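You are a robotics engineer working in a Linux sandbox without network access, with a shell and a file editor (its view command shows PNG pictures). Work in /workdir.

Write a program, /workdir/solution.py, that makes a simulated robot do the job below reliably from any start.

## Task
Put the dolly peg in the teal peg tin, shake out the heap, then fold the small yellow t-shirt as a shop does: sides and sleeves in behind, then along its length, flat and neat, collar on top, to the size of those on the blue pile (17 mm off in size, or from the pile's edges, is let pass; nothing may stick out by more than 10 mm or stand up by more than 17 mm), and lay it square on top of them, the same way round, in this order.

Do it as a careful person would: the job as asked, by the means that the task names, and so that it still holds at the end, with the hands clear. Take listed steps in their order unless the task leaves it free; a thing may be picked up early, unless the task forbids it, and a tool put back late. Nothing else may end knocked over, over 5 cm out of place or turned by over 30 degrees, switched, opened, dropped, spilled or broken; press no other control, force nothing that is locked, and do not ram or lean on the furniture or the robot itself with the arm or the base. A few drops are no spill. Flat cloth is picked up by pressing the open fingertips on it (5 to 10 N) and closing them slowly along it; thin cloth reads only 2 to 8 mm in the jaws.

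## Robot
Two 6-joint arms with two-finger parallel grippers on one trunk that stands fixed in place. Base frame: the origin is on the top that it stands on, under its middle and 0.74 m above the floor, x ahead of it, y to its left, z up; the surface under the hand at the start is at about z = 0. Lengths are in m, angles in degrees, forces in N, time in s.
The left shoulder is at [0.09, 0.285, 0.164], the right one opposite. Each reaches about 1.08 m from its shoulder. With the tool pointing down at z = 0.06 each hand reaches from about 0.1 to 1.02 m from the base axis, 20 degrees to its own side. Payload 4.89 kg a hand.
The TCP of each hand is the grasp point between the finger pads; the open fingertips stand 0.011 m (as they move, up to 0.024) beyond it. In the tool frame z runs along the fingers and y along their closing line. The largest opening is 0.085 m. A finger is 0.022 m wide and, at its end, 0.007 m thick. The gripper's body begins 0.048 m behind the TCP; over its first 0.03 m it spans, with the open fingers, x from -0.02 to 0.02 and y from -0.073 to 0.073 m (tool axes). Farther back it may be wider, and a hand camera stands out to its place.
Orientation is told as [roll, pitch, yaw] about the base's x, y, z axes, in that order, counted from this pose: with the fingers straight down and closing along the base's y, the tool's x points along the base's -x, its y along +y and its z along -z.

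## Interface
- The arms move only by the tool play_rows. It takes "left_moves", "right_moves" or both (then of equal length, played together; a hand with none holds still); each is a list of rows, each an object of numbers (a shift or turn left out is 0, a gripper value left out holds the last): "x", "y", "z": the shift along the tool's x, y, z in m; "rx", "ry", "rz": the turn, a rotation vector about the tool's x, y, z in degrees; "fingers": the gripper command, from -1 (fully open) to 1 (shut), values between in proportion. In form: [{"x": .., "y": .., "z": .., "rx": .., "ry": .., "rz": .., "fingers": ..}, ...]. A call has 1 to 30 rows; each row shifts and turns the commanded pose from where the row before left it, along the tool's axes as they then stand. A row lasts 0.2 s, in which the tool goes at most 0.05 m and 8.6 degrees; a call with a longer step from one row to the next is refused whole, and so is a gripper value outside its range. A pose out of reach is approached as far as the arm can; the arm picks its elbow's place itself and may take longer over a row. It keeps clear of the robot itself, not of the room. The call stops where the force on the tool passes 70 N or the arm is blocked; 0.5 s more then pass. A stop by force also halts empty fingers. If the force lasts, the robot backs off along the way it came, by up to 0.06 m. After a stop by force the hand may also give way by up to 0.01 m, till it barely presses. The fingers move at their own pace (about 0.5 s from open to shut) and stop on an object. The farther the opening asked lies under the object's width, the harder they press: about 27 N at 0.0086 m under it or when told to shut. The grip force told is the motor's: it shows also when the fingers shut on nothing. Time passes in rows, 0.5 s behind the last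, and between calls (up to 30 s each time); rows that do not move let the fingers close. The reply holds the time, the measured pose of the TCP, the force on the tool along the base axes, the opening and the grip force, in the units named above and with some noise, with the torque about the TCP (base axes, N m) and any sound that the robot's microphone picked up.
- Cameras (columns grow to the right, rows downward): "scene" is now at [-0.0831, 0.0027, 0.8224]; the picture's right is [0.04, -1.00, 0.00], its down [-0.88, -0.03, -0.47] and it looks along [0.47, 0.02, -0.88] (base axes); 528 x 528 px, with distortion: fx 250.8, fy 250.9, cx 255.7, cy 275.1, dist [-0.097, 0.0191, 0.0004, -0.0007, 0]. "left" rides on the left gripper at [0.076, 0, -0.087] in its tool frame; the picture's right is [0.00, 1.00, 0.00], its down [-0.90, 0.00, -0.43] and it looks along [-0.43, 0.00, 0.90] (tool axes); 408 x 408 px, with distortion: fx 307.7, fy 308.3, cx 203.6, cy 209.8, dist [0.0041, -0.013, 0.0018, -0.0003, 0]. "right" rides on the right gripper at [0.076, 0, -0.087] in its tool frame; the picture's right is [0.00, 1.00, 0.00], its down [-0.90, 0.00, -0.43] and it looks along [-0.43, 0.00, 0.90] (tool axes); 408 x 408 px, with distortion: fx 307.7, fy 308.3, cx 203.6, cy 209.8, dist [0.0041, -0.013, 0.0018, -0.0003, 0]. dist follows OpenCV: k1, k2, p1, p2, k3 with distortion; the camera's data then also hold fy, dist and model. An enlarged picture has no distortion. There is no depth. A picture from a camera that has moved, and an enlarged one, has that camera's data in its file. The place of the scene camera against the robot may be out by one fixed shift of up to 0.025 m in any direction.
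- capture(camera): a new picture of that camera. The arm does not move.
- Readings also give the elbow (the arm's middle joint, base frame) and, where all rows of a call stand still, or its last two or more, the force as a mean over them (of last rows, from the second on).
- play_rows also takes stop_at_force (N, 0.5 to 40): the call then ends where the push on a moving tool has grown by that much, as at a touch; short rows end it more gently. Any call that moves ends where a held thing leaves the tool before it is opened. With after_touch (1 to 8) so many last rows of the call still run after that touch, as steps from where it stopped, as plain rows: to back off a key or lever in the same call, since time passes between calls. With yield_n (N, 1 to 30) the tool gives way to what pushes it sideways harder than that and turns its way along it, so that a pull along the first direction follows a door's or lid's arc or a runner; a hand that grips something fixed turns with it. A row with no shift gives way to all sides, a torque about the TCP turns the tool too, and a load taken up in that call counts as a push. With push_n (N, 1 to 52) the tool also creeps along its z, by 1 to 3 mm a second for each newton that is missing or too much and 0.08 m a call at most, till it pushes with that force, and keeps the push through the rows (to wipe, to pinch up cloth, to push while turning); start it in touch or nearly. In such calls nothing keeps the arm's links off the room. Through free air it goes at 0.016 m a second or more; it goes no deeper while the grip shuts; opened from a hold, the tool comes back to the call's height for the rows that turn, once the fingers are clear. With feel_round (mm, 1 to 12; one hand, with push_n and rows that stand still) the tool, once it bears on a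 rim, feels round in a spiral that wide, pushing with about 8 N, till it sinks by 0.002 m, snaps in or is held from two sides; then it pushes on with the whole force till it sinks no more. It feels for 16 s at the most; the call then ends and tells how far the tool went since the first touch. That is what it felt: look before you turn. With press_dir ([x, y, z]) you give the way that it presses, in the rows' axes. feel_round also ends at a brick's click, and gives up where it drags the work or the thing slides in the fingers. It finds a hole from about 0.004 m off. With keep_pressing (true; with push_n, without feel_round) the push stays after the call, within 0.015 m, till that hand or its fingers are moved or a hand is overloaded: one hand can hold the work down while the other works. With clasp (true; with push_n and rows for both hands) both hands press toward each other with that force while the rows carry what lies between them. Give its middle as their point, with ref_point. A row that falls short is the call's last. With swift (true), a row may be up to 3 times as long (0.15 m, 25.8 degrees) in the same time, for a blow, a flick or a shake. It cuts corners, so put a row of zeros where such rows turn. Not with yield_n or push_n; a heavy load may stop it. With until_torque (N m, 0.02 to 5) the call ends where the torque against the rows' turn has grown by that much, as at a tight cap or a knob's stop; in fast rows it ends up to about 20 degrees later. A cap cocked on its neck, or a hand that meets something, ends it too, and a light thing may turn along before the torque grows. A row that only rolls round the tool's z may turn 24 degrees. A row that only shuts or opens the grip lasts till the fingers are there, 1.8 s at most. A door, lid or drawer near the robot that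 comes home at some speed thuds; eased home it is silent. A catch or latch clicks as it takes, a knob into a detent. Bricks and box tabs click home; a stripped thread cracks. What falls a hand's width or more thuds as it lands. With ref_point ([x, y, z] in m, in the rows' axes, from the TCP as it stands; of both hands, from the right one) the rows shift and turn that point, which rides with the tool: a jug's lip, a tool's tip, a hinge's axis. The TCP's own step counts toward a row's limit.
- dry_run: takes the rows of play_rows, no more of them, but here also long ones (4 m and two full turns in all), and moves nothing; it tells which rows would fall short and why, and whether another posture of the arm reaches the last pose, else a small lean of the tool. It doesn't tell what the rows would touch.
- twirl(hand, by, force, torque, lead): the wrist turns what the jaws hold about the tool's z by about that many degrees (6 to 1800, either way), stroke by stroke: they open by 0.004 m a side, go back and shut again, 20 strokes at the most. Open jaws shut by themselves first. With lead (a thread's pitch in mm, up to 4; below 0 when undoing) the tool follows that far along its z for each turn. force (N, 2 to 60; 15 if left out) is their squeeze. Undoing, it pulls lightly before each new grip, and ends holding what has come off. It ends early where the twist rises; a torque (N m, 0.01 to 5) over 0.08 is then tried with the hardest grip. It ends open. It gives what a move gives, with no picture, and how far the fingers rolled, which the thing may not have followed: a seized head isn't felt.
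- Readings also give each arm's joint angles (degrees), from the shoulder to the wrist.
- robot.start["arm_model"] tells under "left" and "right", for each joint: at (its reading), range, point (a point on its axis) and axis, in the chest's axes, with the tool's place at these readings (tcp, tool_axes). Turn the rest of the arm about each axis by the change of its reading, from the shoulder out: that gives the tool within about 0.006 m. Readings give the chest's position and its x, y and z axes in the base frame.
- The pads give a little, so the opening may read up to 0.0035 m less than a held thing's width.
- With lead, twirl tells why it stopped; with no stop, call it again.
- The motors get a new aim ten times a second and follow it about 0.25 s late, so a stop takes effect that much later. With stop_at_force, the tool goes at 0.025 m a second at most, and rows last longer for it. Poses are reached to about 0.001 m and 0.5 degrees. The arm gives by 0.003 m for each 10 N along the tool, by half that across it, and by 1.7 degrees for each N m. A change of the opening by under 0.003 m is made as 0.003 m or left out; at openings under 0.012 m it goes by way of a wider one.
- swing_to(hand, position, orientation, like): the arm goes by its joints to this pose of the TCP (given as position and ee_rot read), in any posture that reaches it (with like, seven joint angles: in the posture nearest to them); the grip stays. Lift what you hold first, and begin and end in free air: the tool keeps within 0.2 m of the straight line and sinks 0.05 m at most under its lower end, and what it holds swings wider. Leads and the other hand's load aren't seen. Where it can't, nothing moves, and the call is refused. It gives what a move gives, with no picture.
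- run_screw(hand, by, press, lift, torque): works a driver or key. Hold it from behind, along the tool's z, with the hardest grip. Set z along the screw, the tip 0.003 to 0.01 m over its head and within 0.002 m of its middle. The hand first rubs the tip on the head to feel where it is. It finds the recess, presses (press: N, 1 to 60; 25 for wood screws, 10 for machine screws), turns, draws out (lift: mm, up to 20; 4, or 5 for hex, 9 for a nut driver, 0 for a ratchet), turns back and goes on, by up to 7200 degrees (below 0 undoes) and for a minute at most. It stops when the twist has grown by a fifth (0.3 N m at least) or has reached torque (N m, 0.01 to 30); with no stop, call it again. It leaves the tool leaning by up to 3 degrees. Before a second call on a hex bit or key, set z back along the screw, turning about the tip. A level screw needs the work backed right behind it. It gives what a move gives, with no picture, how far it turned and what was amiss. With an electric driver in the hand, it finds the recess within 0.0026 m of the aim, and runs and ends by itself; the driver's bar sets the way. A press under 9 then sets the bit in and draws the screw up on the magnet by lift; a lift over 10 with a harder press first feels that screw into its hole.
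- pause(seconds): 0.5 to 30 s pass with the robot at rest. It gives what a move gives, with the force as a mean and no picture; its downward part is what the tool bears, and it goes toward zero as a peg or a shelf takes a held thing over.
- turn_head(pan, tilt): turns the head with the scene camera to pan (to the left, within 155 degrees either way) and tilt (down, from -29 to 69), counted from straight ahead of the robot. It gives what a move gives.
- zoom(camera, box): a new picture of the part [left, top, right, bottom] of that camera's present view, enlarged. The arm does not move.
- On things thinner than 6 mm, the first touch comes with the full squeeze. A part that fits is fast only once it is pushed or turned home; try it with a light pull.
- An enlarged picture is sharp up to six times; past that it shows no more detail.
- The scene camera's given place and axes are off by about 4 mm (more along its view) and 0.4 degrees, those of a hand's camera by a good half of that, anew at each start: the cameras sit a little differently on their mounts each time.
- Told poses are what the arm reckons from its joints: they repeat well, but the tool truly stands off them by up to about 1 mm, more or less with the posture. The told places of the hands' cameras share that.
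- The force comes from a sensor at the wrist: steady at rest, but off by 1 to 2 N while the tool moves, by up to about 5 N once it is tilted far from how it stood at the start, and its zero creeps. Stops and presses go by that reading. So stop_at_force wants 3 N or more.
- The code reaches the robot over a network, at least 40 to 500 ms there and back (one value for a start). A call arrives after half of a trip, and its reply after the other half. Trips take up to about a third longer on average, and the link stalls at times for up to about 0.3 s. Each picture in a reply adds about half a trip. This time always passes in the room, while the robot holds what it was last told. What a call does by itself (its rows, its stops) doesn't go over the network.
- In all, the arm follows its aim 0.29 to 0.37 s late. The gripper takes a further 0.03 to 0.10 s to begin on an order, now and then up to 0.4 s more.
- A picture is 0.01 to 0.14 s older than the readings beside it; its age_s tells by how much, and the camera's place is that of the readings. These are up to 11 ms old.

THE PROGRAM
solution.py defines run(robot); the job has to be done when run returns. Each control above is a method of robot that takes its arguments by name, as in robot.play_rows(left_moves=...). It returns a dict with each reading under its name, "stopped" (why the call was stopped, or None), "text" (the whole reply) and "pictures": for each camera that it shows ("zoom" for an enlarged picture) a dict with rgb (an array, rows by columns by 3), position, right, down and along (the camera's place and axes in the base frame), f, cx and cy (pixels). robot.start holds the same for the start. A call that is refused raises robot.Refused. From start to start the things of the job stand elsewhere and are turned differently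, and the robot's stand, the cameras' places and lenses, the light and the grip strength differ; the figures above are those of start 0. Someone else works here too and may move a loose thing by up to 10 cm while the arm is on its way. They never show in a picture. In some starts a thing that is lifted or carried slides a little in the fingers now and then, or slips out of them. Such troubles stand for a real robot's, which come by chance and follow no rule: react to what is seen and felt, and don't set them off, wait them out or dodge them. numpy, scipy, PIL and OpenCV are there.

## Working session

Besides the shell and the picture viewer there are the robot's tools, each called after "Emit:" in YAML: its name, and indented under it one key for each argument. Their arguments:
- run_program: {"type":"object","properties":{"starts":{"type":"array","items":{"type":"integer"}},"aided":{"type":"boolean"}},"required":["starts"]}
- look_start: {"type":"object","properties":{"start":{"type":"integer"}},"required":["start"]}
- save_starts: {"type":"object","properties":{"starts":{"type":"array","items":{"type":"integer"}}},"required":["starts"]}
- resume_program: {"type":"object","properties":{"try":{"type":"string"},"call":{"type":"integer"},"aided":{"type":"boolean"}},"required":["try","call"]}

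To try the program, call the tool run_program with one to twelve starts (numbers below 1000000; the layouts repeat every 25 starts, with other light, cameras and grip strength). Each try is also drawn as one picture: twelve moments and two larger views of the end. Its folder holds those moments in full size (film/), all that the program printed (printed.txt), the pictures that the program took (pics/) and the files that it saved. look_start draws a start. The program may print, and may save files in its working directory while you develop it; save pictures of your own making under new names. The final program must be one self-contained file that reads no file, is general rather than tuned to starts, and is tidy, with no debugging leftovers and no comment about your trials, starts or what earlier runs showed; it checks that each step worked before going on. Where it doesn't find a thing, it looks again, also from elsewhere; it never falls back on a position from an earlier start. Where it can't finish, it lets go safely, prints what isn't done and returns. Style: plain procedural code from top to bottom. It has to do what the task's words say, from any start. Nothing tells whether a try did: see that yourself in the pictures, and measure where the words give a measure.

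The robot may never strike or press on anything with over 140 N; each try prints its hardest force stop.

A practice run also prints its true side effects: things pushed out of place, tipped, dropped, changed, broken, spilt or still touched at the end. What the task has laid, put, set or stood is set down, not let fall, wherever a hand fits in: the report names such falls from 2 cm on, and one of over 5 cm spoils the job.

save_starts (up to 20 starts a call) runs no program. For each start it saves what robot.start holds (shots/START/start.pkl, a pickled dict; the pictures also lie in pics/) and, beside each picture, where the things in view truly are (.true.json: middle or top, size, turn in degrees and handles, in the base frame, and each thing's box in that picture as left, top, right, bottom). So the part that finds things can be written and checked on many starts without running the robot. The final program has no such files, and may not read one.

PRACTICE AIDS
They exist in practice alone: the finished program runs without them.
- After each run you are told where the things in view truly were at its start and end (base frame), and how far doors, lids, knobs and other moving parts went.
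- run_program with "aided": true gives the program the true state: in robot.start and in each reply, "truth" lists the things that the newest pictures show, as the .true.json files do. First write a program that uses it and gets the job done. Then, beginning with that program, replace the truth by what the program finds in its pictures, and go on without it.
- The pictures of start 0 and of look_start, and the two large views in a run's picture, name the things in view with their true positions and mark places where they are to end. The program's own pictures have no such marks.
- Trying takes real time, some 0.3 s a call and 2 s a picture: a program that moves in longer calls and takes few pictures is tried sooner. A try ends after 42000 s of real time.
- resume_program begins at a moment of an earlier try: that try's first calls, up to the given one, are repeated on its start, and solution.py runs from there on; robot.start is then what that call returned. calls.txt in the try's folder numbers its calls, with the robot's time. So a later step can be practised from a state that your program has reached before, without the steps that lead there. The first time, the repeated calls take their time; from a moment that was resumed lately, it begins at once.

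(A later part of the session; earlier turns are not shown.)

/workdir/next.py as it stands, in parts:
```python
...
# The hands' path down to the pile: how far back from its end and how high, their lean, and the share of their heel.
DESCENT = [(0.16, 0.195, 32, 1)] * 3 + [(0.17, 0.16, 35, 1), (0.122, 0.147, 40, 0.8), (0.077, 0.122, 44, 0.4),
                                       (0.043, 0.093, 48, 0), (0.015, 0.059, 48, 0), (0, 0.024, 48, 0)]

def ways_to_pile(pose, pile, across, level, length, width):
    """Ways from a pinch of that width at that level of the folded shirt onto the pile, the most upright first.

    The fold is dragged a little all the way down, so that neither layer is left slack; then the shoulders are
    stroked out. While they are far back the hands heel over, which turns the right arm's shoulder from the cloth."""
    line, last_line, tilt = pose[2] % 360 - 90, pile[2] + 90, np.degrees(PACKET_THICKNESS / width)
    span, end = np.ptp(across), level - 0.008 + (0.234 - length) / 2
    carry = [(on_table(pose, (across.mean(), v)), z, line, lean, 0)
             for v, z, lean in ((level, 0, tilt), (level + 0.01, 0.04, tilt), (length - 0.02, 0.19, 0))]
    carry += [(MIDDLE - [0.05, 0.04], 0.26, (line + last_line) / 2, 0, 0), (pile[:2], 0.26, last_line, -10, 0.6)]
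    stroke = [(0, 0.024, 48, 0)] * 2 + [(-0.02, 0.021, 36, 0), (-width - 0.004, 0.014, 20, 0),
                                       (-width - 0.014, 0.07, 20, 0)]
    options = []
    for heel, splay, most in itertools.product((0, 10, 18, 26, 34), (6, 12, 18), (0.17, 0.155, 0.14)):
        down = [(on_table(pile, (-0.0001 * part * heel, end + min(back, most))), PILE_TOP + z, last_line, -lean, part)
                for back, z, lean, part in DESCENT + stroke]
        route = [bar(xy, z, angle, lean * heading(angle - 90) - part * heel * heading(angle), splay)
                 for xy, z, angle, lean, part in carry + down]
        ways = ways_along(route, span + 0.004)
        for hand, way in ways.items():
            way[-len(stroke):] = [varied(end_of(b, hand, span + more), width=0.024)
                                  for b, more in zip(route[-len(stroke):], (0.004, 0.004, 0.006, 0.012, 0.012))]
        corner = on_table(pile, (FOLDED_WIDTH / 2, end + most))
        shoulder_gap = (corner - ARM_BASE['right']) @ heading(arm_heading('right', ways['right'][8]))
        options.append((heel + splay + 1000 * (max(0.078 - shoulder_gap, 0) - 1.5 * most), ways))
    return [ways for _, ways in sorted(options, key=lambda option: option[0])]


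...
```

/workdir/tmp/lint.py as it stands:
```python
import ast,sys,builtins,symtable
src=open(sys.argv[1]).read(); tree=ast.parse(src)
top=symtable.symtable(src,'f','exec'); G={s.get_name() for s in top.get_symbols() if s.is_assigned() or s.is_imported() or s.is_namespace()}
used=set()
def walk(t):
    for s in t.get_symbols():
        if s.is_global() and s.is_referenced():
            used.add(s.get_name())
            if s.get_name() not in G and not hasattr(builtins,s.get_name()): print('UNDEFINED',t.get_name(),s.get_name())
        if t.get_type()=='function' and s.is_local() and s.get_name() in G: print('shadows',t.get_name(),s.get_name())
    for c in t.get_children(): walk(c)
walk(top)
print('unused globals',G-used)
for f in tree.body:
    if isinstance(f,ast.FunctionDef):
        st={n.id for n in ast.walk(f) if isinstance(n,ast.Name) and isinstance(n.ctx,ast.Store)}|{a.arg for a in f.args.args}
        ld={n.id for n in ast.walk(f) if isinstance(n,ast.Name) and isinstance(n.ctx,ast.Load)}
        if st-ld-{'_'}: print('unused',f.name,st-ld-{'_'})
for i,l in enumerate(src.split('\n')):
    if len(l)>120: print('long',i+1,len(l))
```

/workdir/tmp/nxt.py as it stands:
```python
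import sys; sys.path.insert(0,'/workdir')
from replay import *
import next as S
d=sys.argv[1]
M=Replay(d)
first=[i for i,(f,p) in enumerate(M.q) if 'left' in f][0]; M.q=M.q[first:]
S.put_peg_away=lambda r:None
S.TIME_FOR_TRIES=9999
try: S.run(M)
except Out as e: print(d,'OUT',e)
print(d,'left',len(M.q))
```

Emit:
resume_program:
  try: "047_start107"
  call: 133
  aided: true

```text
start 107: the program ran to its end; ended at 408 s after 14 calls; force stops 0; side effects: none; picture: runs/051_start107/film.png
truly, at the start (base frame, m): dolly peg middle [0.014, -0.091, 0.008], turned -9.0 degrees; tin top [0.021, -0.218, 0.004], turned -89.0 degrees; small yellow t-shirt middle [0.155, 0.191, 0.033], its own corners (two of the hem, then the upper outer ends) [[0.223, 0.191, 0.001], [0.164, 0.189, 0.001], [0.121, 0.29, 0.001], [0.21, 0.113, 0.001]], the middle of its top edge [0.066, 0.197, 0.008], 19% lying open; ironing basket middle [0.51, 0.43, 0.023], turned -4.0 degrees; folded blue t-shirt middle [0.222, -0.212, 0.031], turned -86.0 degrees; folded blue t-shirt middle [0.234, -0.205, 0.01], turned -88.0 degrees
truly, at the end (base frame, m): dolly peg middle [0.023, -0.224, 0.012], turned 90.0 degrees; tin top [0.021, -0.218, 0.004], turned -89.0 degrees; small yellow t-shirt middle [0.205, -0.207, 0.055], its own corners (two of the hem, then the upper outer ends) [[0.285, -0.17, 0.051], [0.292, -0.232, 0.047], [0.23, -0.156, 0.056], [0.238, -0.246, 0.058]], the middle of its top edge [0.321, -0.196, 0.044], 27% lying open; ironing basket middle [0.51, 0.43, 0.023], turned -4.0 degrees; folded blue t-shirt middle [0.222, -0.212, 0.031], turned -86.0 degrees; folded blue t-shirt middle [0.234, -0.205, 0.01], turned -88.0 degrees; teal peg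 tin middle [0.021, -0.218, 0.02], turned -89.0 degrees
382.9 {} None l p[0.3953 0.2068 0.0344] f[0.1 0.  0.6] w76.0 g0 r p[0.2797 0.1098 0.0336] f[ 0.1  0.5 -0.3] w75.3 g0
386.8 {'push_n': 7} None l p[0.4205 0.1762 0.0307] f[ 1.7 -1.   8.5] w8.6 g37 r p[0.3065 0.081  0.0317] f[ 2.6 -0.6 10.9] w7.4 g34
388.0 {} None l p[0.4187 0.178  0.0331] f[-0.5 -1.5  2.4] w8.6 g37 r p[0.3031 0.0815 0.0334] f[2.7 0.2 5.9] w7.0 g33
390.1 {} None l p[0.5078 0.0713 0.2129] f[-0.7 -0.7 -0.5] w8.6 g37 r p[ 0.3909 -0.0258  0.2127] f[ 0.8  0.7 -1.1] w6.6 g31
393.0 {} None l p[ 0.334  -0.1197  0.285 ] f[-0.1 -1.4 -0.3] w8.2 g37 r p[ 0.3442 -0.2714  0.2832] f[ 0.7  2.2 -0.4] w6.2 g31
397.2 {} None l p[ 0.1035 -0.1311  0.2233] f[ 0.9 -1.9 -0.1] w8.2 g37 r p[ 0.1168 -0.2821  0.224 ] f[5.2 3.5 5.4] w6.2 g30
400.1 {} None l p[ 0.2794 -0.1297  0.0833] f[ 0.9 -1.8  0.7] w8.2 g37 r p[ 0.2879 -0.2811  0.0814] f[0.4 1.7 1.6] w6.2 g30
403.2 {} None l p[ 0.3577 -0.1192  0.1345] f[ 0.1 -0.3 -0.3] w24.2 g0 r p[ 0.368  -0.278   0.1361] f[ 0.4  1.  -0.4] w24.6 g0
407.1 {} None l p[0.422  0.4797 0.2723] f[-0.5 -0.3  0.3] w85.0 g0 r p[ 0.2708 -0.2084  0.3356] f[ 0.5  0.4 -0.8] w84.6 g0
mid [-3. -1. -1.] wid [181. 179. 182.] v 6..231 mf 21
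```

```bash
cd /workdir && python3 - <<'EOF'
s=open('next.py').read()
a=s[s.index('DESCENT = ['):s.index('\n\n\ndef ways_to_pile')]
b='''DESCENT = [(0.16, 0.2, 32, 1)] * 3 + [(0.17, 0.167, 35, 1), (0.122, 0.15, 40, 0.8), (0.077, 0.123, 44, 0.4),
                                     (0.043, 0.093, 48, 0), (0.015, 0.059, 48, 0), (0, 0.024, 48, 0)]'''
open('next.py','w').write(s.replace(a,b))
EOF
python3 tmp/lint.py next.py; cat next.py tmp/x2.py > solution.py
```

```text
unused globals {'run'}
```

Emit:
resume_program:
  try: "047_start107"
  call: 133
  aided: true

```text
start 107: the program ran to its end; ended at 408 s after 14 calls; force stops 0; side effects: none; picture: runs/052_start107/film.png
truly, at the start (base frame, m): dolly peg middle [0.014, -0.091, 0.008], turned -9.0 degrees; tin top [0.021, -0.218, 0.004], turned -89.0 degrees; small yellow t-shirt middle [0.155, 0.191, 0.033], its own corners (two of the hem, then the upper outer ends) [[0.223, 0.191, 0.001], [0.164, 0.189, 0.001], [0.121, 0.29, 0.001], [0.21, 0.113, 0.001]], the middle of its top edge [0.066, 0.197, 0.008], 19% lying open; ironing basket middle [0.51, 0.43, 0.023], turned -4.0 degrees; folded blue t-shirt middle [0.222, -0.212, 0.031], turned -86.0 degrees; folded blue t-shirt middle [0.234, -0.205, 0.01], turned -88.0 degrees
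truly, at the end (base frame, m): dolly peg middle [0.023, -0.224, 0.012], turned 90.0 degrees; tin top [0.021, -0.218, 0.004], turned -89.0 degrees; small yellow t-shirt middle [0.205, -0.21, 0.055], its own corners (two of the hem, then the upper outer ends) [[0.288, -0.17, 0.051], [0.292, -0.233, 0.048], [0.223, -0.163, 0.056], [0.238, -0.245, 0.058]], the middle of its top edge [0.323, -0.196, 0.044], 27% lying open; ironing basket middle [0.51, 0.43, 0.023], turned -4.0 degrees; folded blue t-shirt middle [0.222, -0.212, 0.031], turned -86.0 degrees; folded blue t-shirt middle [0.234, -0.205, 0.01], turned -88.0 degrees; teal peg tin middle [0.021, -0.218, 0.02], turned -89.0 degrees
383.0 {} None l p[0.3949 0.2068 0.0343] f[-0.2  0.3  0.5] w76.0 g0 r p[0.2796 0.1101 0.034 ] f[ 0.   0.2 -0.3] w75.3 g0
387.1 {'push_n': 7} None l p[0.4212 0.1763 0.0314] f[ 0.8 -2.2  9.3] w8.6 g37 r p[0.3065 0.0809 0.0318] f[ 1.9 -0.6  8.4] w7.0 g34
388.1 {} None l p[0.4192 0.1778 0.0337] f[ 0.3 -2.4  5.2] w8.2 g35 r p[0.3027 0.0819 0.0333] f[2.1 0.2 3.6] w7.0 g34
390.3 {} None l p[0.5075 0.0719 0.2123] f[-1.1 -0.3 -0.4] w7.4 g35 r p[ 0.391  -0.0266  0.2128] f[ 0.3  0.7 -1.3] w6.6 g33
393.0 {} None l p[ 0.3333 -0.1202  0.2846] f[-0.2 -0.7  0. ] w7.4 g34 r p[ 0.3443 -0.2716  0.2843] f[ 0.7  1.5 -0.5] w6.6 g33
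397.2 {} None l p[ 0.1043 -0.131   0.2309] f[ 0.9 -1.6  0. ] w7.4 g34 r p[ 0.1162 -0.2825  0.2293] f[4.2 2.7 3.9] w6.6 g32
400.1 {} None l p[ 0.2793 -0.1297  0.0826] f[ 0.8 -1.8  0.8] w7.4 g34 r p[ 0.2876 -0.2801  0.0816] f[0.5 1.4 1.7] w6.6 g32
403.2 {} None l p[ 0.3583 -0.1197  0.1348] f[ 0.  -0.1 -0.3] w24.6 g0 r p[ 0.3679 -0.2781  0.1357] f[ 0.5  1.1 -0.4] w23.8 g0
407.1 {} None l p[0.4208 0.4804 0.2732] f[-0.4 -0.3  0.2] w85.0 g0 r p[ 0.2718 -0.2084  0.3357] f[ 0.5  0.3 -0.8] w85.0 g0
mid [-2.  0.  1.] wid [180. 182. 187.] v 7..230 mf 17
```

```bash
cd /workdir && python3 - <<'EOF'
s=open('next.py').read()
a=s[s.index('DESCENT = ['):s.index('\n\n\ndef ways_to_pile')]
b='''DESCENT = [(0.15, 0.2, 32, 1)] * 3 + [(0.16, 0.163, 35, 1), (0.122, 0.147, 40, 0.8), (0.077, 0.123, 44, 0.4),
                                     (0.043, 0.093, 48, 0), (0.015, 0.059, 48, 0), (0, 0.024, 48, 0)]'''
s=s.replace(a,b)
for a,b in (("(0.17, 0.155, 0.14)","(0.16, 0.145, 0.13)"),("max(0.078 - shoulder_gap, 0)","max(0.086 - shoulder_gap, 0)")):
    assert s.count(a)==1; s=s.replace(a,b)
open('next.py','w').write(s)
EOF
python3 tmp/lint.py next.py; python3 tmp/opts.py 2>/dev/null | head -15; cat next.py tmp/x2.py > solution.py
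```

```text
unused globals {'run'}
[ 0.323 -0.182  2.079] | heel  19 splay  6 most 180 gap 79 | heel  19 splay  6 most 159 gap 86
[ 0.336 -0.211  6.006] | heel  19 splay  6 most 180 gap 73 | heel  19 splay  6 most 160 gap 82
[ 0.331 -0.199 -2.85 ] | heel  19 splay  6 most 180 gap 76 | heel  19 splay  6 most 159 gap 83
[ 0.338 -0.215 -1.99 ] | heel  28 splay  6 most 180 gap 84 | heel  28 splay  6 most 160 gap 91
[ 0.335 -0.246 -5.288] | heel  36 splay  6 most 180 gap 72 | heel  36 splay  6 most 160 gap 79
[ 0.339 -0.227  0.966] | heel  28 splay  6 most 180 gap 73 | heel  28 splay  6 most 159 gap 82
[ 0.338 -0.227  1.042] | heel  28 splay  6 most 179 gap 73 | heel  28 splay  6 most 159 gap 82
[ 0.334 -0.204  1.305] | heel  19 splay  6 most 180 gap 76 | heel  19 splay  6 most 159 gap 83
[ 0.334 -0.204  1.205] | heel  19 splay  6 most 179 gap 74 | heel  19 splay  6 most 159 gap 81
[ 0.335 -0.201  3.759] | heel  19 splay  6 most 180 gap 76 | heel  19 splay  6 most 159 gap 85
[ 0.336 -0.201  3.682] | heel  19 splay  6 most 180 gap 77 | heel  19 splay  6 most 160 gap 85
[ 0.337 -0.221 -2.217] | heel  28 splay  6 most 180 gap 78 | heel  28 splay  6 most 159 gap 86
[ 0.335 -0.173  3.107] | heel  11 splay  6 most 180 gap 79 | heel  11 splay  6 most 160 gap 88
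[ 0.335 -0.231  1.383] | heel  36 splay  6 most 180 gap 76 | heel  36 splay  6 most 160 gap 84
[ 0.337 -0.188  9.818] | heel  11 splay  6 most 179 gap 72 | heel  11 splay  6 most 159 gap 82
```

Emit:
resume_program:
  try: "047_start107"
  call: 133
  aided: true

```text
start 107: the program ran to its end; ended at 409 s after 14 calls; force stops 0; side effects: none; picture: runs/053_start107/film.png
truly, at the start (base frame, m): dolly peg middle [0.014, -0.091, 0.008], turned -9.0 degrees; tin top [0.021, -0.218, 0.004], turned -89.0 degrees; small yellow t-shirt middle [0.155, 0.191, 0.033], its own corners (two of the hem, then the upper outer ends) [[0.223, 0.191, 0.001], [0.164, 0.189, 0.001], [0.121, 0.29, 0.001], [0.21, 0.113, 0.001]], the middle of its top edge [0.066, 0.197, 0.008], 19% lying open; ironing basket middle [0.51, 0.43, 0.023], turned -4.0 degrees; folded blue t-shirt middle [0.222, -0.212, 0.031], turned -86.0 degrees; folded blue t-shirt middle [0.234, -0.205, 0.01], turned -88.0 degrees
truly, at the end (base frame, m): dolly peg middle [0.023, -0.224, 0.012], turned 90.0 degrees; tin top [0.021, -0.218, 0.004], turned -89.0 degrees; small yellow t-shirt middle [0.212, -0.209, 0.055], its own corners (two of the hem, then the upper outer ends) [[0.291, -0.171, 0.053], [0.298, -0.23, 0.048], [0.231, -0.161, 0.057], [0.237, -0.247, 0.057]], the middle of its top edge [0.327, -0.195, 0.043], 27% lying open; ironing basket middle [0.51, 0.43, 0.023], turned -4.0 degrees; folded blue t-shirt middle [0.222, -0.212, 0.031], turned -86.0 degrees; folded blue t-shirt middle [0.234, -0.205, 0.01], turned -88.0 degrees; teal peg tin middle [0.021, -0.218, 0.02], turned -89.0 degrees
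382.9 {} None l p[0.3954 0.2065 0.034 ] f[-0.4  0.   0.7] w76.0 g0 r p[0.2797 0.1104 0.0334] f[ 0.   0.1 -0.3] w75.3 g0
387.4 {'push_n': 7} None l p[0.4208 0.1763 0.0311] f[ 0.3 -2.4 10.5] w9.0 g37 r p[0.3068 0.0808 0.0312] f[3.1 0.1 9.4] w8.6 g23
388.5 {} None l p[0.4189 0.1786 0.0342] f[-0.4 -2.5  6. ] w8.2 g36 r p[0.3023 0.081  0.0334] f[3.  1.2 2.7] w8.2 g22
390.9 {} None l p[0.5084 0.071  0.2118] f[-0.3 -0.7 -0.2] w8.2 g34 r p[ 0.3914 -0.0253  0.2132] f[ 0.7  1.  -1.3] w8.2 g21
393.8 {} None l p[ 0.3332 -0.1201  0.2849] f[ 0.5 -0.7 -0.5] w7.4 g33 r p[ 0.3443 -0.2721  0.2835] f[ 0.3  2.1 -0.7] w8.2 g22
397.9 {} None l p[ 0.114  -0.1302  0.2267] f[ 0.7 -2.1  0.1] w7.4 g33 r p[ 0.1245 -0.2816  0.2248] f[0.8 2.  1.5] w7.4 g21
400.9 {} None l p[ 0.2794 -0.1293  0.0825] f[ 0.4 -2.3  0.5] w7.4 g33 r p[ 0.2892 -0.2801  0.083 ] f[0.6 1.6 1.6] w7.4 g21
404.0 {} None l p[ 0.3583 -0.119   0.1353] f[-0.1 -0.5 -0.4] w24.6 g0 r p[ 0.3684 -0.2779  0.1352] f[ 0.6  0.8 -0.1] w23.8 g0
407.9 {} None l p[0.4209 0.48   0.2721] f[-0.5 -0.2 -0.1] w85.0 g0 r p[ 0.2714 -0.2087  0.3363] f[ 0.4  0.5 -0.3] w85.0 g0
mid [-2. -1.  1.] wid [181. 185. 189.] v 1..222 mf 19
```

```bash
cd /workdir && python3 - <<'EOF'
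import cv2,numpy as np,glob
fs=[sorted(glob.glob('runs/%s_start107/pics/*_zoom.png'%r))[-1] for r in ('050','051','052','053')]
cv2.imwrite('tmp/a.png',np.hstack([cv2.resize(cv2.imread(f),(460,460),interpolation=cv2.INTER_CUBIC) for f in fs]))
EOF
```

```text
(no output)
```

View /workdir/tmp/a.png

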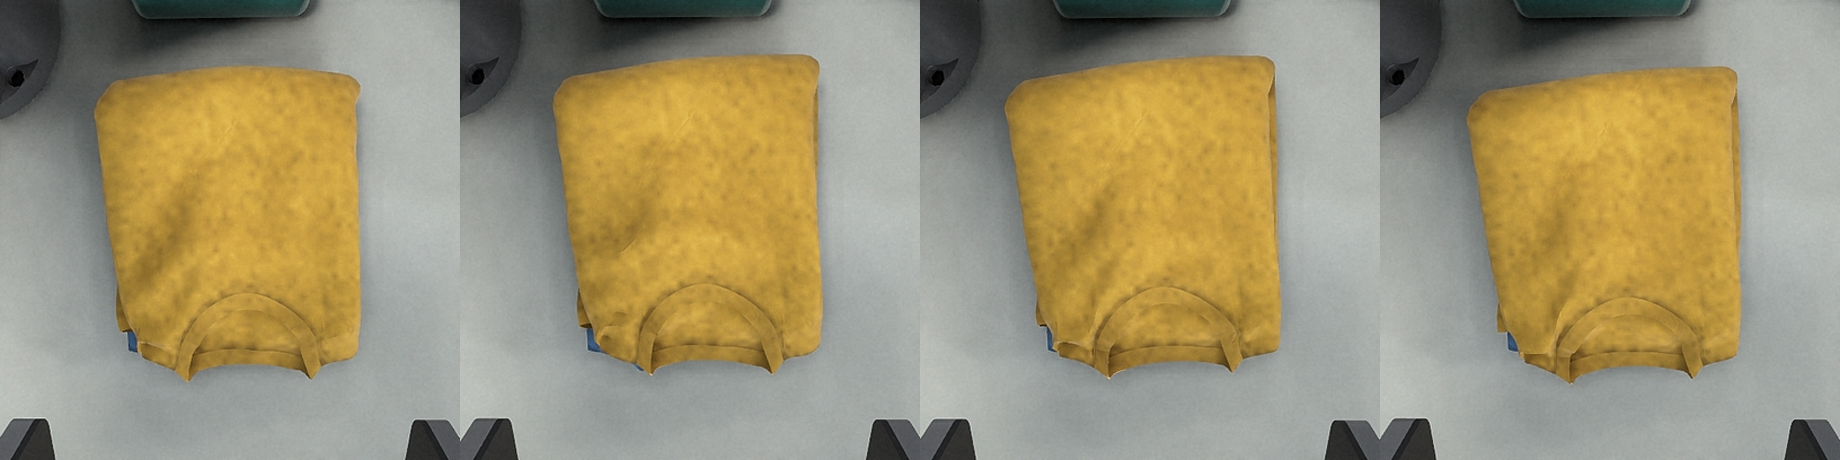

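```bash
cd /workdir && python3 - <<'EOF'
s=open('next.py').read()
a=s[s.index('DESCENT = ['):s.index('\n\n\ndef ways_to_pile')]
b='''DESCENT = [(0.155, 0.2, 32, 1)] * 3 + [(0.165, 0.164, 35, 1), (0.123, 0.147, 40, 0.8), (0.077, 0.123, 44, 0.4),
                                      (0.043, 0.093, 48, 0), (0.015, 0.059, 48, 0), (0, 0.024, 48, 0)]'''
s=s.replace(a,b)
for a,b in (("(0.16, 0.145, 0.13)","(0.165, 0.15, 0.135)"),("max(0.086 - shoulder_gap, 0)","max(0.083 - shoulder_gap, 0)")):
    assert s.count(a)==1; s=s.replace(a,b)
open('next.py','w').write(s)
EOF
python3 tmp/lint.py next.py; python3 tmp/opts.py 2>/dev/null | head -15 | cut -d'|' -f1,3; python3 tmp/nxt.py runs/047_start104 | cut -c1-200; cp next.py solution.py; cp next.py old/final54.py; diff final.py solution.py | grep -c '^[<>]'
```

```text
unused globals {'run'}
[ 0.323 -0.182  2.079] | heel  19 splay  6 most 164 gap 82
[ 0.336 -0.211  6.006] | heel  19 splay  6 most 165 gap 77
[ 0.331 -0.199 -2.85 ] | heel  19 splay  6 most 164 gap 79
[ 0.338 -0.215 -1.99 ] | heel  28 splay  6 most 165 gap 87
[ 0.335 -0.246 -5.288] | heel  36 splay  6 most 164 gap 76
[ 0.339 -0.227  0.966] | heel  28 splay  6 most 165 gap 77
[ 0.338 -0.227  1.042] | heel  28 splay  6 most 164 gap 77
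[ 0.334 -0.204  1.305] | heel  19 splay  6 most 165 gap 79
[ 0.334 -0.204  1.205] | heel  19 splay  6 most 164 gap 77
[ 0.335 -0.201  3.759] | heel  19 splay  6 most 165 gap 80
[ 0.336 -0.201  3.682] | heel  19 splay  6 most 165 gap 81
[ 0.337 -0.221 -2.217] | heel  28 splay  6 most 164 gap 82
[ 0.335 -0.173  3.107] | heel  11 splay  6 most 165 gap 84
[ 0.335 -0.231  1.383] | heel  36 splay  6 most 165 gap 80
[ 0.337 -0.188  9.818] | heel  11 splay  6 most 164 gap 77
!! 62.8 REACH right [0.84  0.097 0.311] (np.float64(0.8107758746833562), np.float64(22.003205415891983))
Done. The peg is in its tin and the shirt on the pile: it is +1 mm off in width and -3 mm in length, its edges lie -5 to +3 mm outside the pile's and it stands up by 8 mm.
runs/047_start104 left 0
40
```

Emit:
run_program:
  starts: [112,113,114,115,116,117,118,119,120,121,122,123]
  aided: false

```text
start 112: the program ran to its end; ended at 277 s after 129 calls; force stops 0; side effects: none; picture: runs/054_start112/film.png
truly, at the start (base frame, m): dolly peg middle [0.022, -0.1, 0.008], turned -19.0 degrees; tin top [0.024, -0.24, 0.004], turned -99.0 degrees; small yellow t-shirt middle [0.165, 0.209, 0.033], its own corners (two of the hem, then the upper outer ends) [[0.097, 0.209, 0.001], [0.156, 0.211, 0.001], [0.199, 0.11, 0.001], [0.11, 0.287, 0.001]], the middle of its top edge [0.254, 0.203, 0.008], 19% lying open; ironing basket middle [0.437, 0.431, 0.023], turned 3.0 degrees; folded blue t-shirt middle [0.222, -0.195, 0.031], turned -89.0 degrees; folded blue t-shirt middle [0.232, -0.191, 0.01], turned -92.0 degrees
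truly, at the end (base frame, m): dolly peg middle [0.021, -0.241, 0.012], turned 81.0 degrees; tin top [0.024, -0.24, 0.004], turned -99.0 degrees; small yellow t-shirt middle [0.207, -0.192, 0.054], its own corners (two of the hem, then the upper outer ends) [[0.291, -0.151, 0.049], [0.283, -0.254, 0.05], [0.234, -0.155, 0.05], [0.248, -0.251, 0.059]], the middle of its top edge [0.316, -0.193, 0.043], 26% lying open; ironing basket middle [0.437, 0.431, 0.023], turned 3.0 degrees; folded blue t-shirt middle [0.222, -0.195, 0.031], turned -89.0 degrees; folded blue t-shirt middle [0.232, -0.191, 0.01], turned -92.0 degrees
Done. The peg is in its tin and the shirt on the pile: it is -5 mm off in width and -10 mm in length, its edges lie -11 to +1 mm outside the pile's and it stands up by 8 mm.

start 113: the program ran to its end; ended at 288 s after 130 calls; force stops 0; side effects: none; picture: runs/054_start113/film.png
truly, at the start (base frame, m): dolly peg middle [0.016, -0.105, 0.008], turned -27.0 degrees; tin top [0.005, -0.233, 0.004], turned -85.0 degrees; small yellow t-shirt middle [0.155, 0.191, 0.033], its own corners (two of the hem, then the upper outer ends) [[0.223, 0.191, 0.001], [0.164, 0.189, 0.001], [0.121, 0.29, 0.001], [0.21, 0.113, 0.001]], the middle of its top edge [0.066, 0.197, 0.008], 19% lying open; ironing basket middle [0.459, 0.384, 0.023], turned -34.0 degrees; folded blue t-shirt middle [0.222, -0.178, 0.031], turned -90.0 degrees; folded blue t-shirt middle [0.232, -0.175, 0.01], turned -93.0 degrees
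truly, at the end (base frame, m): dolly peg middle [0.004, -0.239, 0.012], turned 93.0 degrees; tin top [0.005, -0.233, 0.004], turned -85.0 degrees; small yellow t-shirt middle [0.213, -0.173, 0.055], its own corners (two of the hem, then the upper outer ends) [[0.292, -0.139, 0.051], [0.301, -0.203, 0.052], [0.245, -0.121, 0.065], [0.242, -0.215, 0.051]], the middle of its top edge [0.316, -0.181, 0.043], 26% lying open; ironing basket middle [0.459, 0.384, 0.023], turned -34.0 degrees; folded blue t-shirt middle [0.222, -0.178, 0.031], turned -90.0 degrees; folded blue t-shirt middle [0.232, -0.175, 0.01], turned -93.0 degrees
Done. The peg is in its tin and the shirt on the pile: it is -6 mm off in width and -8 mm in length, its edges lie -6 to -1 mm outside the pile's and it stands up by 7 mm.

start 114: the program ran to its end; ended at 397 s after 149 calls; force stops 0; side effects: none; picture: runs/054_start114/film.png
truly, at the start (base frame, m): dolly peg middle [0.025, -0.089, 0.008], turned -4.0 degrees; tin top [0.012, -0.235, 0.004], turned -85.0 degrees; small yellow t-shirt middle [0.165, 0.209, 0.033], its own corners (two of the hem, then the upper outer ends) [[0.097, 0.209, 0.001], [0.156, 0.211, 0.001], [0.199, 0.11, 0.001], [0.11, 0.287, 0.001]], the middle of its top edge [0.254, 0.203, 0.008], 19% lying open; ironing basket middle [0.51, 0.394, 0.023], turned 0.0 degrees; folded blue t-shirt middle [0.221, -0.18, 0.031], turned -82.0 degrees; folded blue t-shirt middle [0.232, -0.17, 0.01], turned -85.0 degrees
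truly, at the end (base frame, m): dolly peg middle [0.013, -0.242, 0.012], turned 94.0 degrees; tin top [0.012, -0.235, 0.004], turned -85.0 degrees; small yellow t-shirt middle [0.207, -0.176, 0.053], its own corners (two of the hem, then the upper outer ends) [[0.284, -0.137, 0.051], [0.3, -0.186, 0.057], [0.237, -0.121, 0.058], [0.246, -0.215, 0.052]], the middle of its top edge [0.317, -0.168, 0.043], 27% lying open; ironing basket middle [0.51, 0.394, 0.023], turned 0.0 degrees; folded blue t-shirt middle [0.221, -0.18, 0.031], turned -82.0 degrees; folded blue t-shirt middle [0.232, -0.17, 0.01], turned -85.0 degrees
Done. The peg is in its tin and the shirt on the pile: it is -9 mm off in width and -9 mm in length, its edges lie -10 to +1 mm outside the pile's and it stands up by 6 mm.

start 115: the program ran to its end; ended at 386 s after 152 calls; force stops 0; side effects: none; picture: runs/054_start115/film.png
truly, at the start (base frame, m): dolly peg middle [0.024, -0.11, 0.008], turned -22.0 degrees; tin top [0.021, -0.227, 0.004], turned -99.0 degrees; small yellow t-shirt middle [0.155, 0.191, 0.033], its own corners (two of the hem, then the upper outer ends) [[0.223, 0.191, 0.001], [0.164, 0.189, 0.001], [0.121, 0.29, 0.001], [0.21, 0.113, 0.001]], the middle of its top edge [0.066, 0.197, 0.008], 19% lying open; ironing basket middle [0.525, 0.413, 0.023], turned 0.0 degrees; folded blue t-shirt middle [0.222, -0.232, 0.031], turned -89.0 degrees; folded blue t-shirt middle [0.232, -0.228, 0.01], turned -92.0 degrees
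truly, at the end (base frame, m): dolly peg middle [0.018, -0.229, 0.012], turned 79.0 degrees; tin top [0.021, -0.227, 0.004], turned -99.0 degrees; small yellow t-shirt middle [0.213, -0.227, 0.054], its own corners (two of the hem, then the upper outer ends) [[0.297, -0.18, 0.051], [0.292, -0.236, 0.048], [0.247, -0.172, 0.059], [0.25, -0.259, 0.052]], the middle of its top edge [0.32, -0.237, 0.044], 25% lying open; ironing basket middle [0.525, 0.413, 0.023], turned 0.0 degrees; folded blue t-shirt middle [0.222, -0.232, 0.031], turned -89.0 degrees; folded blue t-shirt middle [0.232, -0.228, 0.01], turned -92.0 degrees
Done. The peg is in its tin and the shirt on the pile: it is -2 mm off in width and -9 mm in length, its edges lie -7 to +4 mm outside the pile's and it stands up by 5 mm.

start 116: the program ran to its end; ended at 314 s after 133 calls; force stops 0; side effects: none; picture: runs/054_start116/film.png
truly, at the start (base frame, m): dolly peg middle [0.008, -0.106, 0.008], turned -11.0 degrees; tin top [0.011, -0.215, 0.004], turned -85.0 degrees; small yellow t-shirt middle [0.165, 0.209, 0.033], its own corners (two of the hem, then the upper outer ends) [[0.097, 0.209, 0.001], [0.156, 0.211, 0.001], [0.199, 0.11, 0.001], [0.11, 0.287, 0.001]], the middle of its top edge [0.254, 0.203, 0.008], 19% lying open; ironing basket middle [0.435, 0.413, 0.023], turned -2.0 degrees
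truly, at the end (base frame, m): dolly peg middle [0.007, -0.219, 0.012], turned 95.0 degrees; tin top [0.011, -0.215, 0.004], turned -85.0 degrees; small yellow t-shirt middle [0.208, -0.191, 0.054], its own corners (two of the hem, then the upper outer ends) [[0.285, -0.166, 0.051], [0.29, -0.221, 0.044], [0.241, -0.152, 0.051], [0.259, -0.236, 0.056]], the middle of its top edge [0.324, -0.199, 0.043], 26% lying open; ironing basket middle [0.435, 0.413, 0.023], turned -2.0 degrees; folded blue t-shirt middle [0.22, -0.189, 0.031], turned -89.0 degrees; folded blue t-shirt middle [0.23, -0.185, 0.01], turned -92.0 degrees
Done. The peg is in its tin and the shirt on the pile: it is -5 mm off in width and +5 mm in length, its edges lie -5 to +4 mm outside the pile's and it stands up by 6 mm.

start 117: the program ran to its end; ended at 390 s after 153 calls; force stops 0; side effects: none; picture: runs/054_start117/film.png
truly, at the start (base frame, m): dolly peg middle [0.023, -0.085, 0.008], turned -23.0 degrees; tin top [0.015, -0.209, 0.004], turned -90.0 degrees; small yellow t-shirt middle [0.155, 0.191, 0.033], its own corners (two of the hem, then the upper outer ends) [[0.223, 0.191, 0.001], [0.164, 0.189, 0.001], [0.121, 0.29, 0.001], [0.21, 0.113, 0.001]], the middle of its top edge [0.066, 0.197, 0.008], 19% lying open; ironing basket middle [0.48, 0.372, 0.023], turned -14.0 degrees
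truly, at the end (base frame, m): dolly peg middle [0.012, -0.21, 0.012], turned 89.0 degrees; tin top [0.015, -0.209, 0.004], turned -90.0 degrees; small yellow t-shirt middle [0.208, -0.193, 0.053], its own corners (two of the hem, then the upper outer ends) [[0.282, -0.167, 0.049], [0.276, -0.235, 0.051], [0.234, -0.152, 0.052], [0.248, -0.243, 0.058]], the middle of its top edge [0.331, -0.186, 0.045], 27% lying open; ironing basket middle [0.48, 0.372, 0.023], turned -14.0 degrees; folded blue t-shirt middle [0.211, -0.198, 0.031], turned -86.0 degrees; folded blue t-shirt middle [0.223, -0.192, 0.01], turned -89.0 degrees
Done. The peg is in its tin and the shirt on the pile: it is -4 mm off in width and -3 mm in length, its edges lie -11 to +8 mm outside the pile's and it stands up by 7 mm.

start 118: the program ran to its end; ended at 361 s after 148 calls; force stops 0; side effects: none; picture: runs/054_start118/film.png
truly, at the start (base frame, m): dolly peg middle [0.008, -0.1, 0.008], turned -5.0 degrees; tin top [0.015, -0.228, 0.004], turned -87.0 degrees; small yellow t-shirt middle [0.155, 0.191, 0.033], its own corners (two of the hem, then the upper outer ends) [[0.223, 0.191, 0.001], [0.164, 0.189, 0.001], [0.121, 0.29, 0.001], [0.21, 0.113, 0.001]], the middle of its top edge [0.066, 0.197, 0.008], 19% lying open; ironing basket middle [0.486, 0.405, 0.023], turned 8.0 degrees
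truly, at the end (base frame, m): dolly peg middle [0.011, -0.226, 0.012], turned 92.0 degrees; tin top [0.015, -0.228, 0.004], turned -87.0 degrees; small yellow t-shirt middle [0.219, -0.247, 0.054], its own corners (two of the hem, then the upper outer ends) [[0.301, -0.207, 0.063], [0.294, -0.275, 0.054], [0.244, -0.202, 0.061], [0.265, -0.276, 0.052]], the middle of its top edge [0.331, -0.233, 0.043], 27% lying open; ironing basket middle [0.486, 0.405, 0.023], turned 8.0 degrees; folded blue t-shirt middle [0.224, -0.247, 0.031], turned -86.0 degrees; folded blue t-shirt middle [0.236, -0.24, 0.01], turned -88.0 degrees
Putting the peg away: the peg is not in the fingers.
Done. The peg is in its tin and the shirt on the pile: it is +2 mm off in width and -10 mm in length, its edges lie -8 to +2 mm outside the pile's and it stands up by 9 mm.

start 119: the program ran to its end; ended at 590 s after 267 calls; force stops 0; side effects: none; picture: runs/054_start119/film.png
truly, at the start (base frame, m): dolly peg middle [0.025, -0.089, 0.008], turned -4.0 degrees; tin top [0.023, -0.229, 0.004], turned -85.0 degrees; small yellow t-shirt middle [0.165, 0.209, 0.033], its own corners (two of the hem, then the upper outer ends) [[0.097, 0.209, 0.001], [0.156, 0.211, 0.001], [0.199, 0.11, 0.001], [0.11, 0.287, 0.001]], the middle of its top edge [0.254, 0.203, 0.008], 19% lying open; ironing basket middle [0.456, 0.385, 0.023], turned -1.0 degrees
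truly, at the end (base frame, m): dolly peg middle [0.019, -0.232, 0.012], turned 94.0 degrees; tin top [0.023, -0.229, 0.004], turned -85.0 degrees; small yellow t-shirt middle [0.214, -0.246, 0.054], its own corners (two of the hem, then the upper outer ends) [[0.293, -0.189, 0.051], [0.293, -0.268, 0.051], [0.253, -0.195, 0.055], [0.253, -0.28, 0.052]], the middle of its top edge [0.313, -0.251, 0.043], 27% lying open; ironing basket middle [0.456, 0.385, 0.023], turned -1.0 degrees; folded blue t-shirt middle [0.223, -0.245, 0.031], turned -91.0 degrees; folded blue t-shirt middle [0.233, -0.242, 0.01], turned -93.0 degrees
Folding the shirt: it is +5 mm off in width and -13 mm in length, its edges lie -9 to +11 mm outside the pile's and it stands up by 8 mm.
Done. The peg is in its tin and the shirt on the pile: it is +0 mm off in width and -9 mm in length, its edges lie -9 to +1 mm outside the pile's and it stands up by 5 mm.

start 120: the program ran to its end; ended at 314 s after 120 calls; force stops 0; side effects: none; picture: runs/054_start120/film.png
truly, at the start (base frame, m): dolly peg middle [0.038, -0.11, 0.008], turned -4.0 degrees; tin top [0.014, -0.246, 0.004], turned -92.0 degrees; small yellow t-shirt middle [0.165, 0.209, 0.033], its own corners (two of the hem, then the upper outer ends) [[0.097, 0.209, 0.001], [0.156, 0.211, 0.001], [0.199, 0.11, 0.001], [0.11, 0.287, 0.001]], the middle of its top edge [0.254, 0.203, 0.008], 19% lying open; ironing basket middle [0.482, 0.402, 0.023], turned 12.0 degrees; folded blue t-shirt middle [0.225, -0.197, 0.031], turned -89.0 degrees; folded blue t-shirt middle [0.235, -0.193, 0.01], turned -91.0 degrees
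truly, at the end (base frame, m): dolly peg middle [0.012, -0.25, 0.012], turned 87.0 degrees; tin top [0.014, -0.246, 0.004], turned -92.0 degrees; small yellow t-shirt middle [0.213, -0.194, 0.054], its own corners (two of the hem, then the upper outer ends) [[0.302, -0.176, 0.057], [0.296, -0.233, 0.051], [0.247, -0.154, 0.051], [0.251, -0.236, 0.058]], the middle of its top edge [0.327, -0.202, 0.043], 27% lying open; ironing basket middle [0.482, 0.402, 0.023], turned 12.0 degrees; folded blue t-shirt middle [0.225, -0.197, 0.031], turned -89.0 degrees; folded blue t-shirt middle [0.235, -0.193, 0.01], turned -91.0 degrees
Done. The peg is in its tin and the shirt on the pile: it is -1 mm off in width and +1 mm in length, its edges lie -5 to +4 mm outside the pile's and it stands up by 6 mm.

start 121: the program ran to its end; ended at 311 s after 131 calls; force stops 0; side effects: none; picture: runs/054_start121/film.png
truly, at the start (base frame, m): dolly peg middle [0.014, -0.107, 0.008], turned 0.0 degrees; tin top [0.008, -0.238, 0.004], turned -99.0 degrees; small yellow t-shirt middle [0.165, 0.209, 0.033], its own corners (two of the hem, then the upper outer ends) [[0.097, 0.209, 0.001], [0.156, 0.211, 0.001], [0.199, 0.11, 0.001], [0.11, 0.287, 0.001]], the middle of its top edge [0.254, 0.203, 0.008], 19% lying open; ironing basket middle [0.505, 0.38, 0.023], turned 15.0 degrees; folded blue t-shirt middle [0.216, -0.201, 0.031], turned -90.0 degrees; folded blue t-shirt middle [0.226, -0.198, 0.01], turned -93.0 degrees
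truly, at the end (base frame, m): dolly peg middle [0.009, -0.24, 0.012], turned 80.0 degrees; tin top [0.008, -0.238, 0.004], turned -99.0 degrees; small yellow t-shirt middle [0.206, -0.198, 0.053], its own corners (two of the hem, then the upper outer ends) [[0.287, -0.162, 0.052], [0.295, -0.236, 0.057], [0.243, -0.164, 0.056], [0.23, -0.226, 0.05]], the middle of its top edge [0.317, -0.206, 0.044], 29% lying open; ironing basket middle [0.505, 0.38, 0.023], turned 15.0 degrees; folded blue t-shirt middle [0.216, -0.201, 0.031], turned -90.0 degrees; folded blue t-shirt middle [0.226, -0.198, 0.01], turned -93.0 degrees
Done. The peg is in its tin and the shirt on the pile: it is +5 mm off in width and -7 mm in length, its edges lie -4 to +5 mm outside the pile's and it stands up by 7 mm.

start 122: the program ran to its end; ended at 362 s after 172 calls; force stops 0; side effects: none; picture: runs/054_start122/film.png
truly, at the start (base frame, m): dolly peg middle [0.005, -0.084, 0.008], turned -13.0 degrees; tin top [0.016, -0.212, 0.004], turned -78.0 degrees; small yellow t-shirt middle [0.165, 0.209, 0.033], its own corners (two of the hem, then the upper outer ends) [[0.097, 0.209, 0.001], [0.156, 0.211, 0.001], [0.199, 0.11, 0.001], [0.11, 0.287, 0.001]], the middle of its top edge [0.254, 0.203, 0.008], 19% lying open; ironing basket middle [0.521, 0.396, 0.023], turned 0.0 degrees
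truly, at the end (base frame, m): dolly peg middle [0.025, -0.211, 0.012], turned 101.0 degrees; tin top [0.022, -0.21, 0.004], turned -79.0 degrees; small yellow t-shirt middle [0.219, -0.237, 0.053], its own corners (two of the hem, then the upper outer ends) [[0.292, -0.191, 0.051], [0.306, -0.253, 0.045], [0.263, -0.177, 0.059], [0.263, -0.263, 0.05]], the middle of its top edge [0.331, -0.237, 0.044], 28% lying open; ironing basket middle [0.521, 0.396, 0.023], turned 0.0 degrees; folded blue t-shirt middle [0.225, -0.244, 0.031], turned -82.0 degrees; folded blue t-shirt middle [0.236, -0.234, 0.01], turned -84.0 degrees
Done. The peg is in its tin and the shirt on the pile: it is -5 mm off in width and -6 mm in length, its edges lie -7 to +2 mm outside the pile's and it stands up by 9 mm.

start 123: the program ran to its end; ended at 387 s after 158 calls; force stops 0; side effects: none; picture: runs/054_start123/film.png
truly, at the start (base frame, m): dolly peg middle [0.012, -0.092, 0.008], turned -21.0 degrees; tin top [0.024, -0.239, 0.004], turned -100.0 degrees; small yellow t-shirt middle [0.165, 0.209, 0.033], its own corners (two of the hem, then the upper outer ends) [[0.097, 0.209, 0.001], [0.156, 0.211, 0.001], [0.199, 0.11, 0.001], [0.11, 0.287, 0.001]], the middle of its top edge [0.254, 0.203, 0.008], 19% lying open; ironing basket middle [0.492, 0.384, 0.023], turned 6.0 degrees
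truly, at the end (base frame, m): dolly peg middle [0.024, -0.241, 0.012], turned -99.0 degrees; tin top [0.024, -0.239, 0.004], turned -100.0 degrees; small yellow t-shirt middle [0.206, -0.198, 0.054], its own corners (two of the hem, then the upper outer ends) [[0.289, -0.148, 0.051], [0.274, -0.237, 0.052], [0.251, -0.14, 0.056], [0.247, -0.237, 0.056]], the middle of its top edge [0.316, -0.201, 0.043], 27% lying open; ironing basket middle [0.492, 0.384, 0.023], turned 6.0 degrees; folded blue t-shirt middle [0.214, -0.208, 0.031], turned -92.0 degrees; folded blue t-shirt middle [0.224, -0.207, 0.01], turned -94.0 degrees
Putting the peg away: the peg is not in the fingers.
Done. The peg is in its tin and the shirt on the pile: it is -2 mm off in width and -1 mm in length, its edges lie -9 to +7 mm outside the pile's and it stands up by 7 mm.
```

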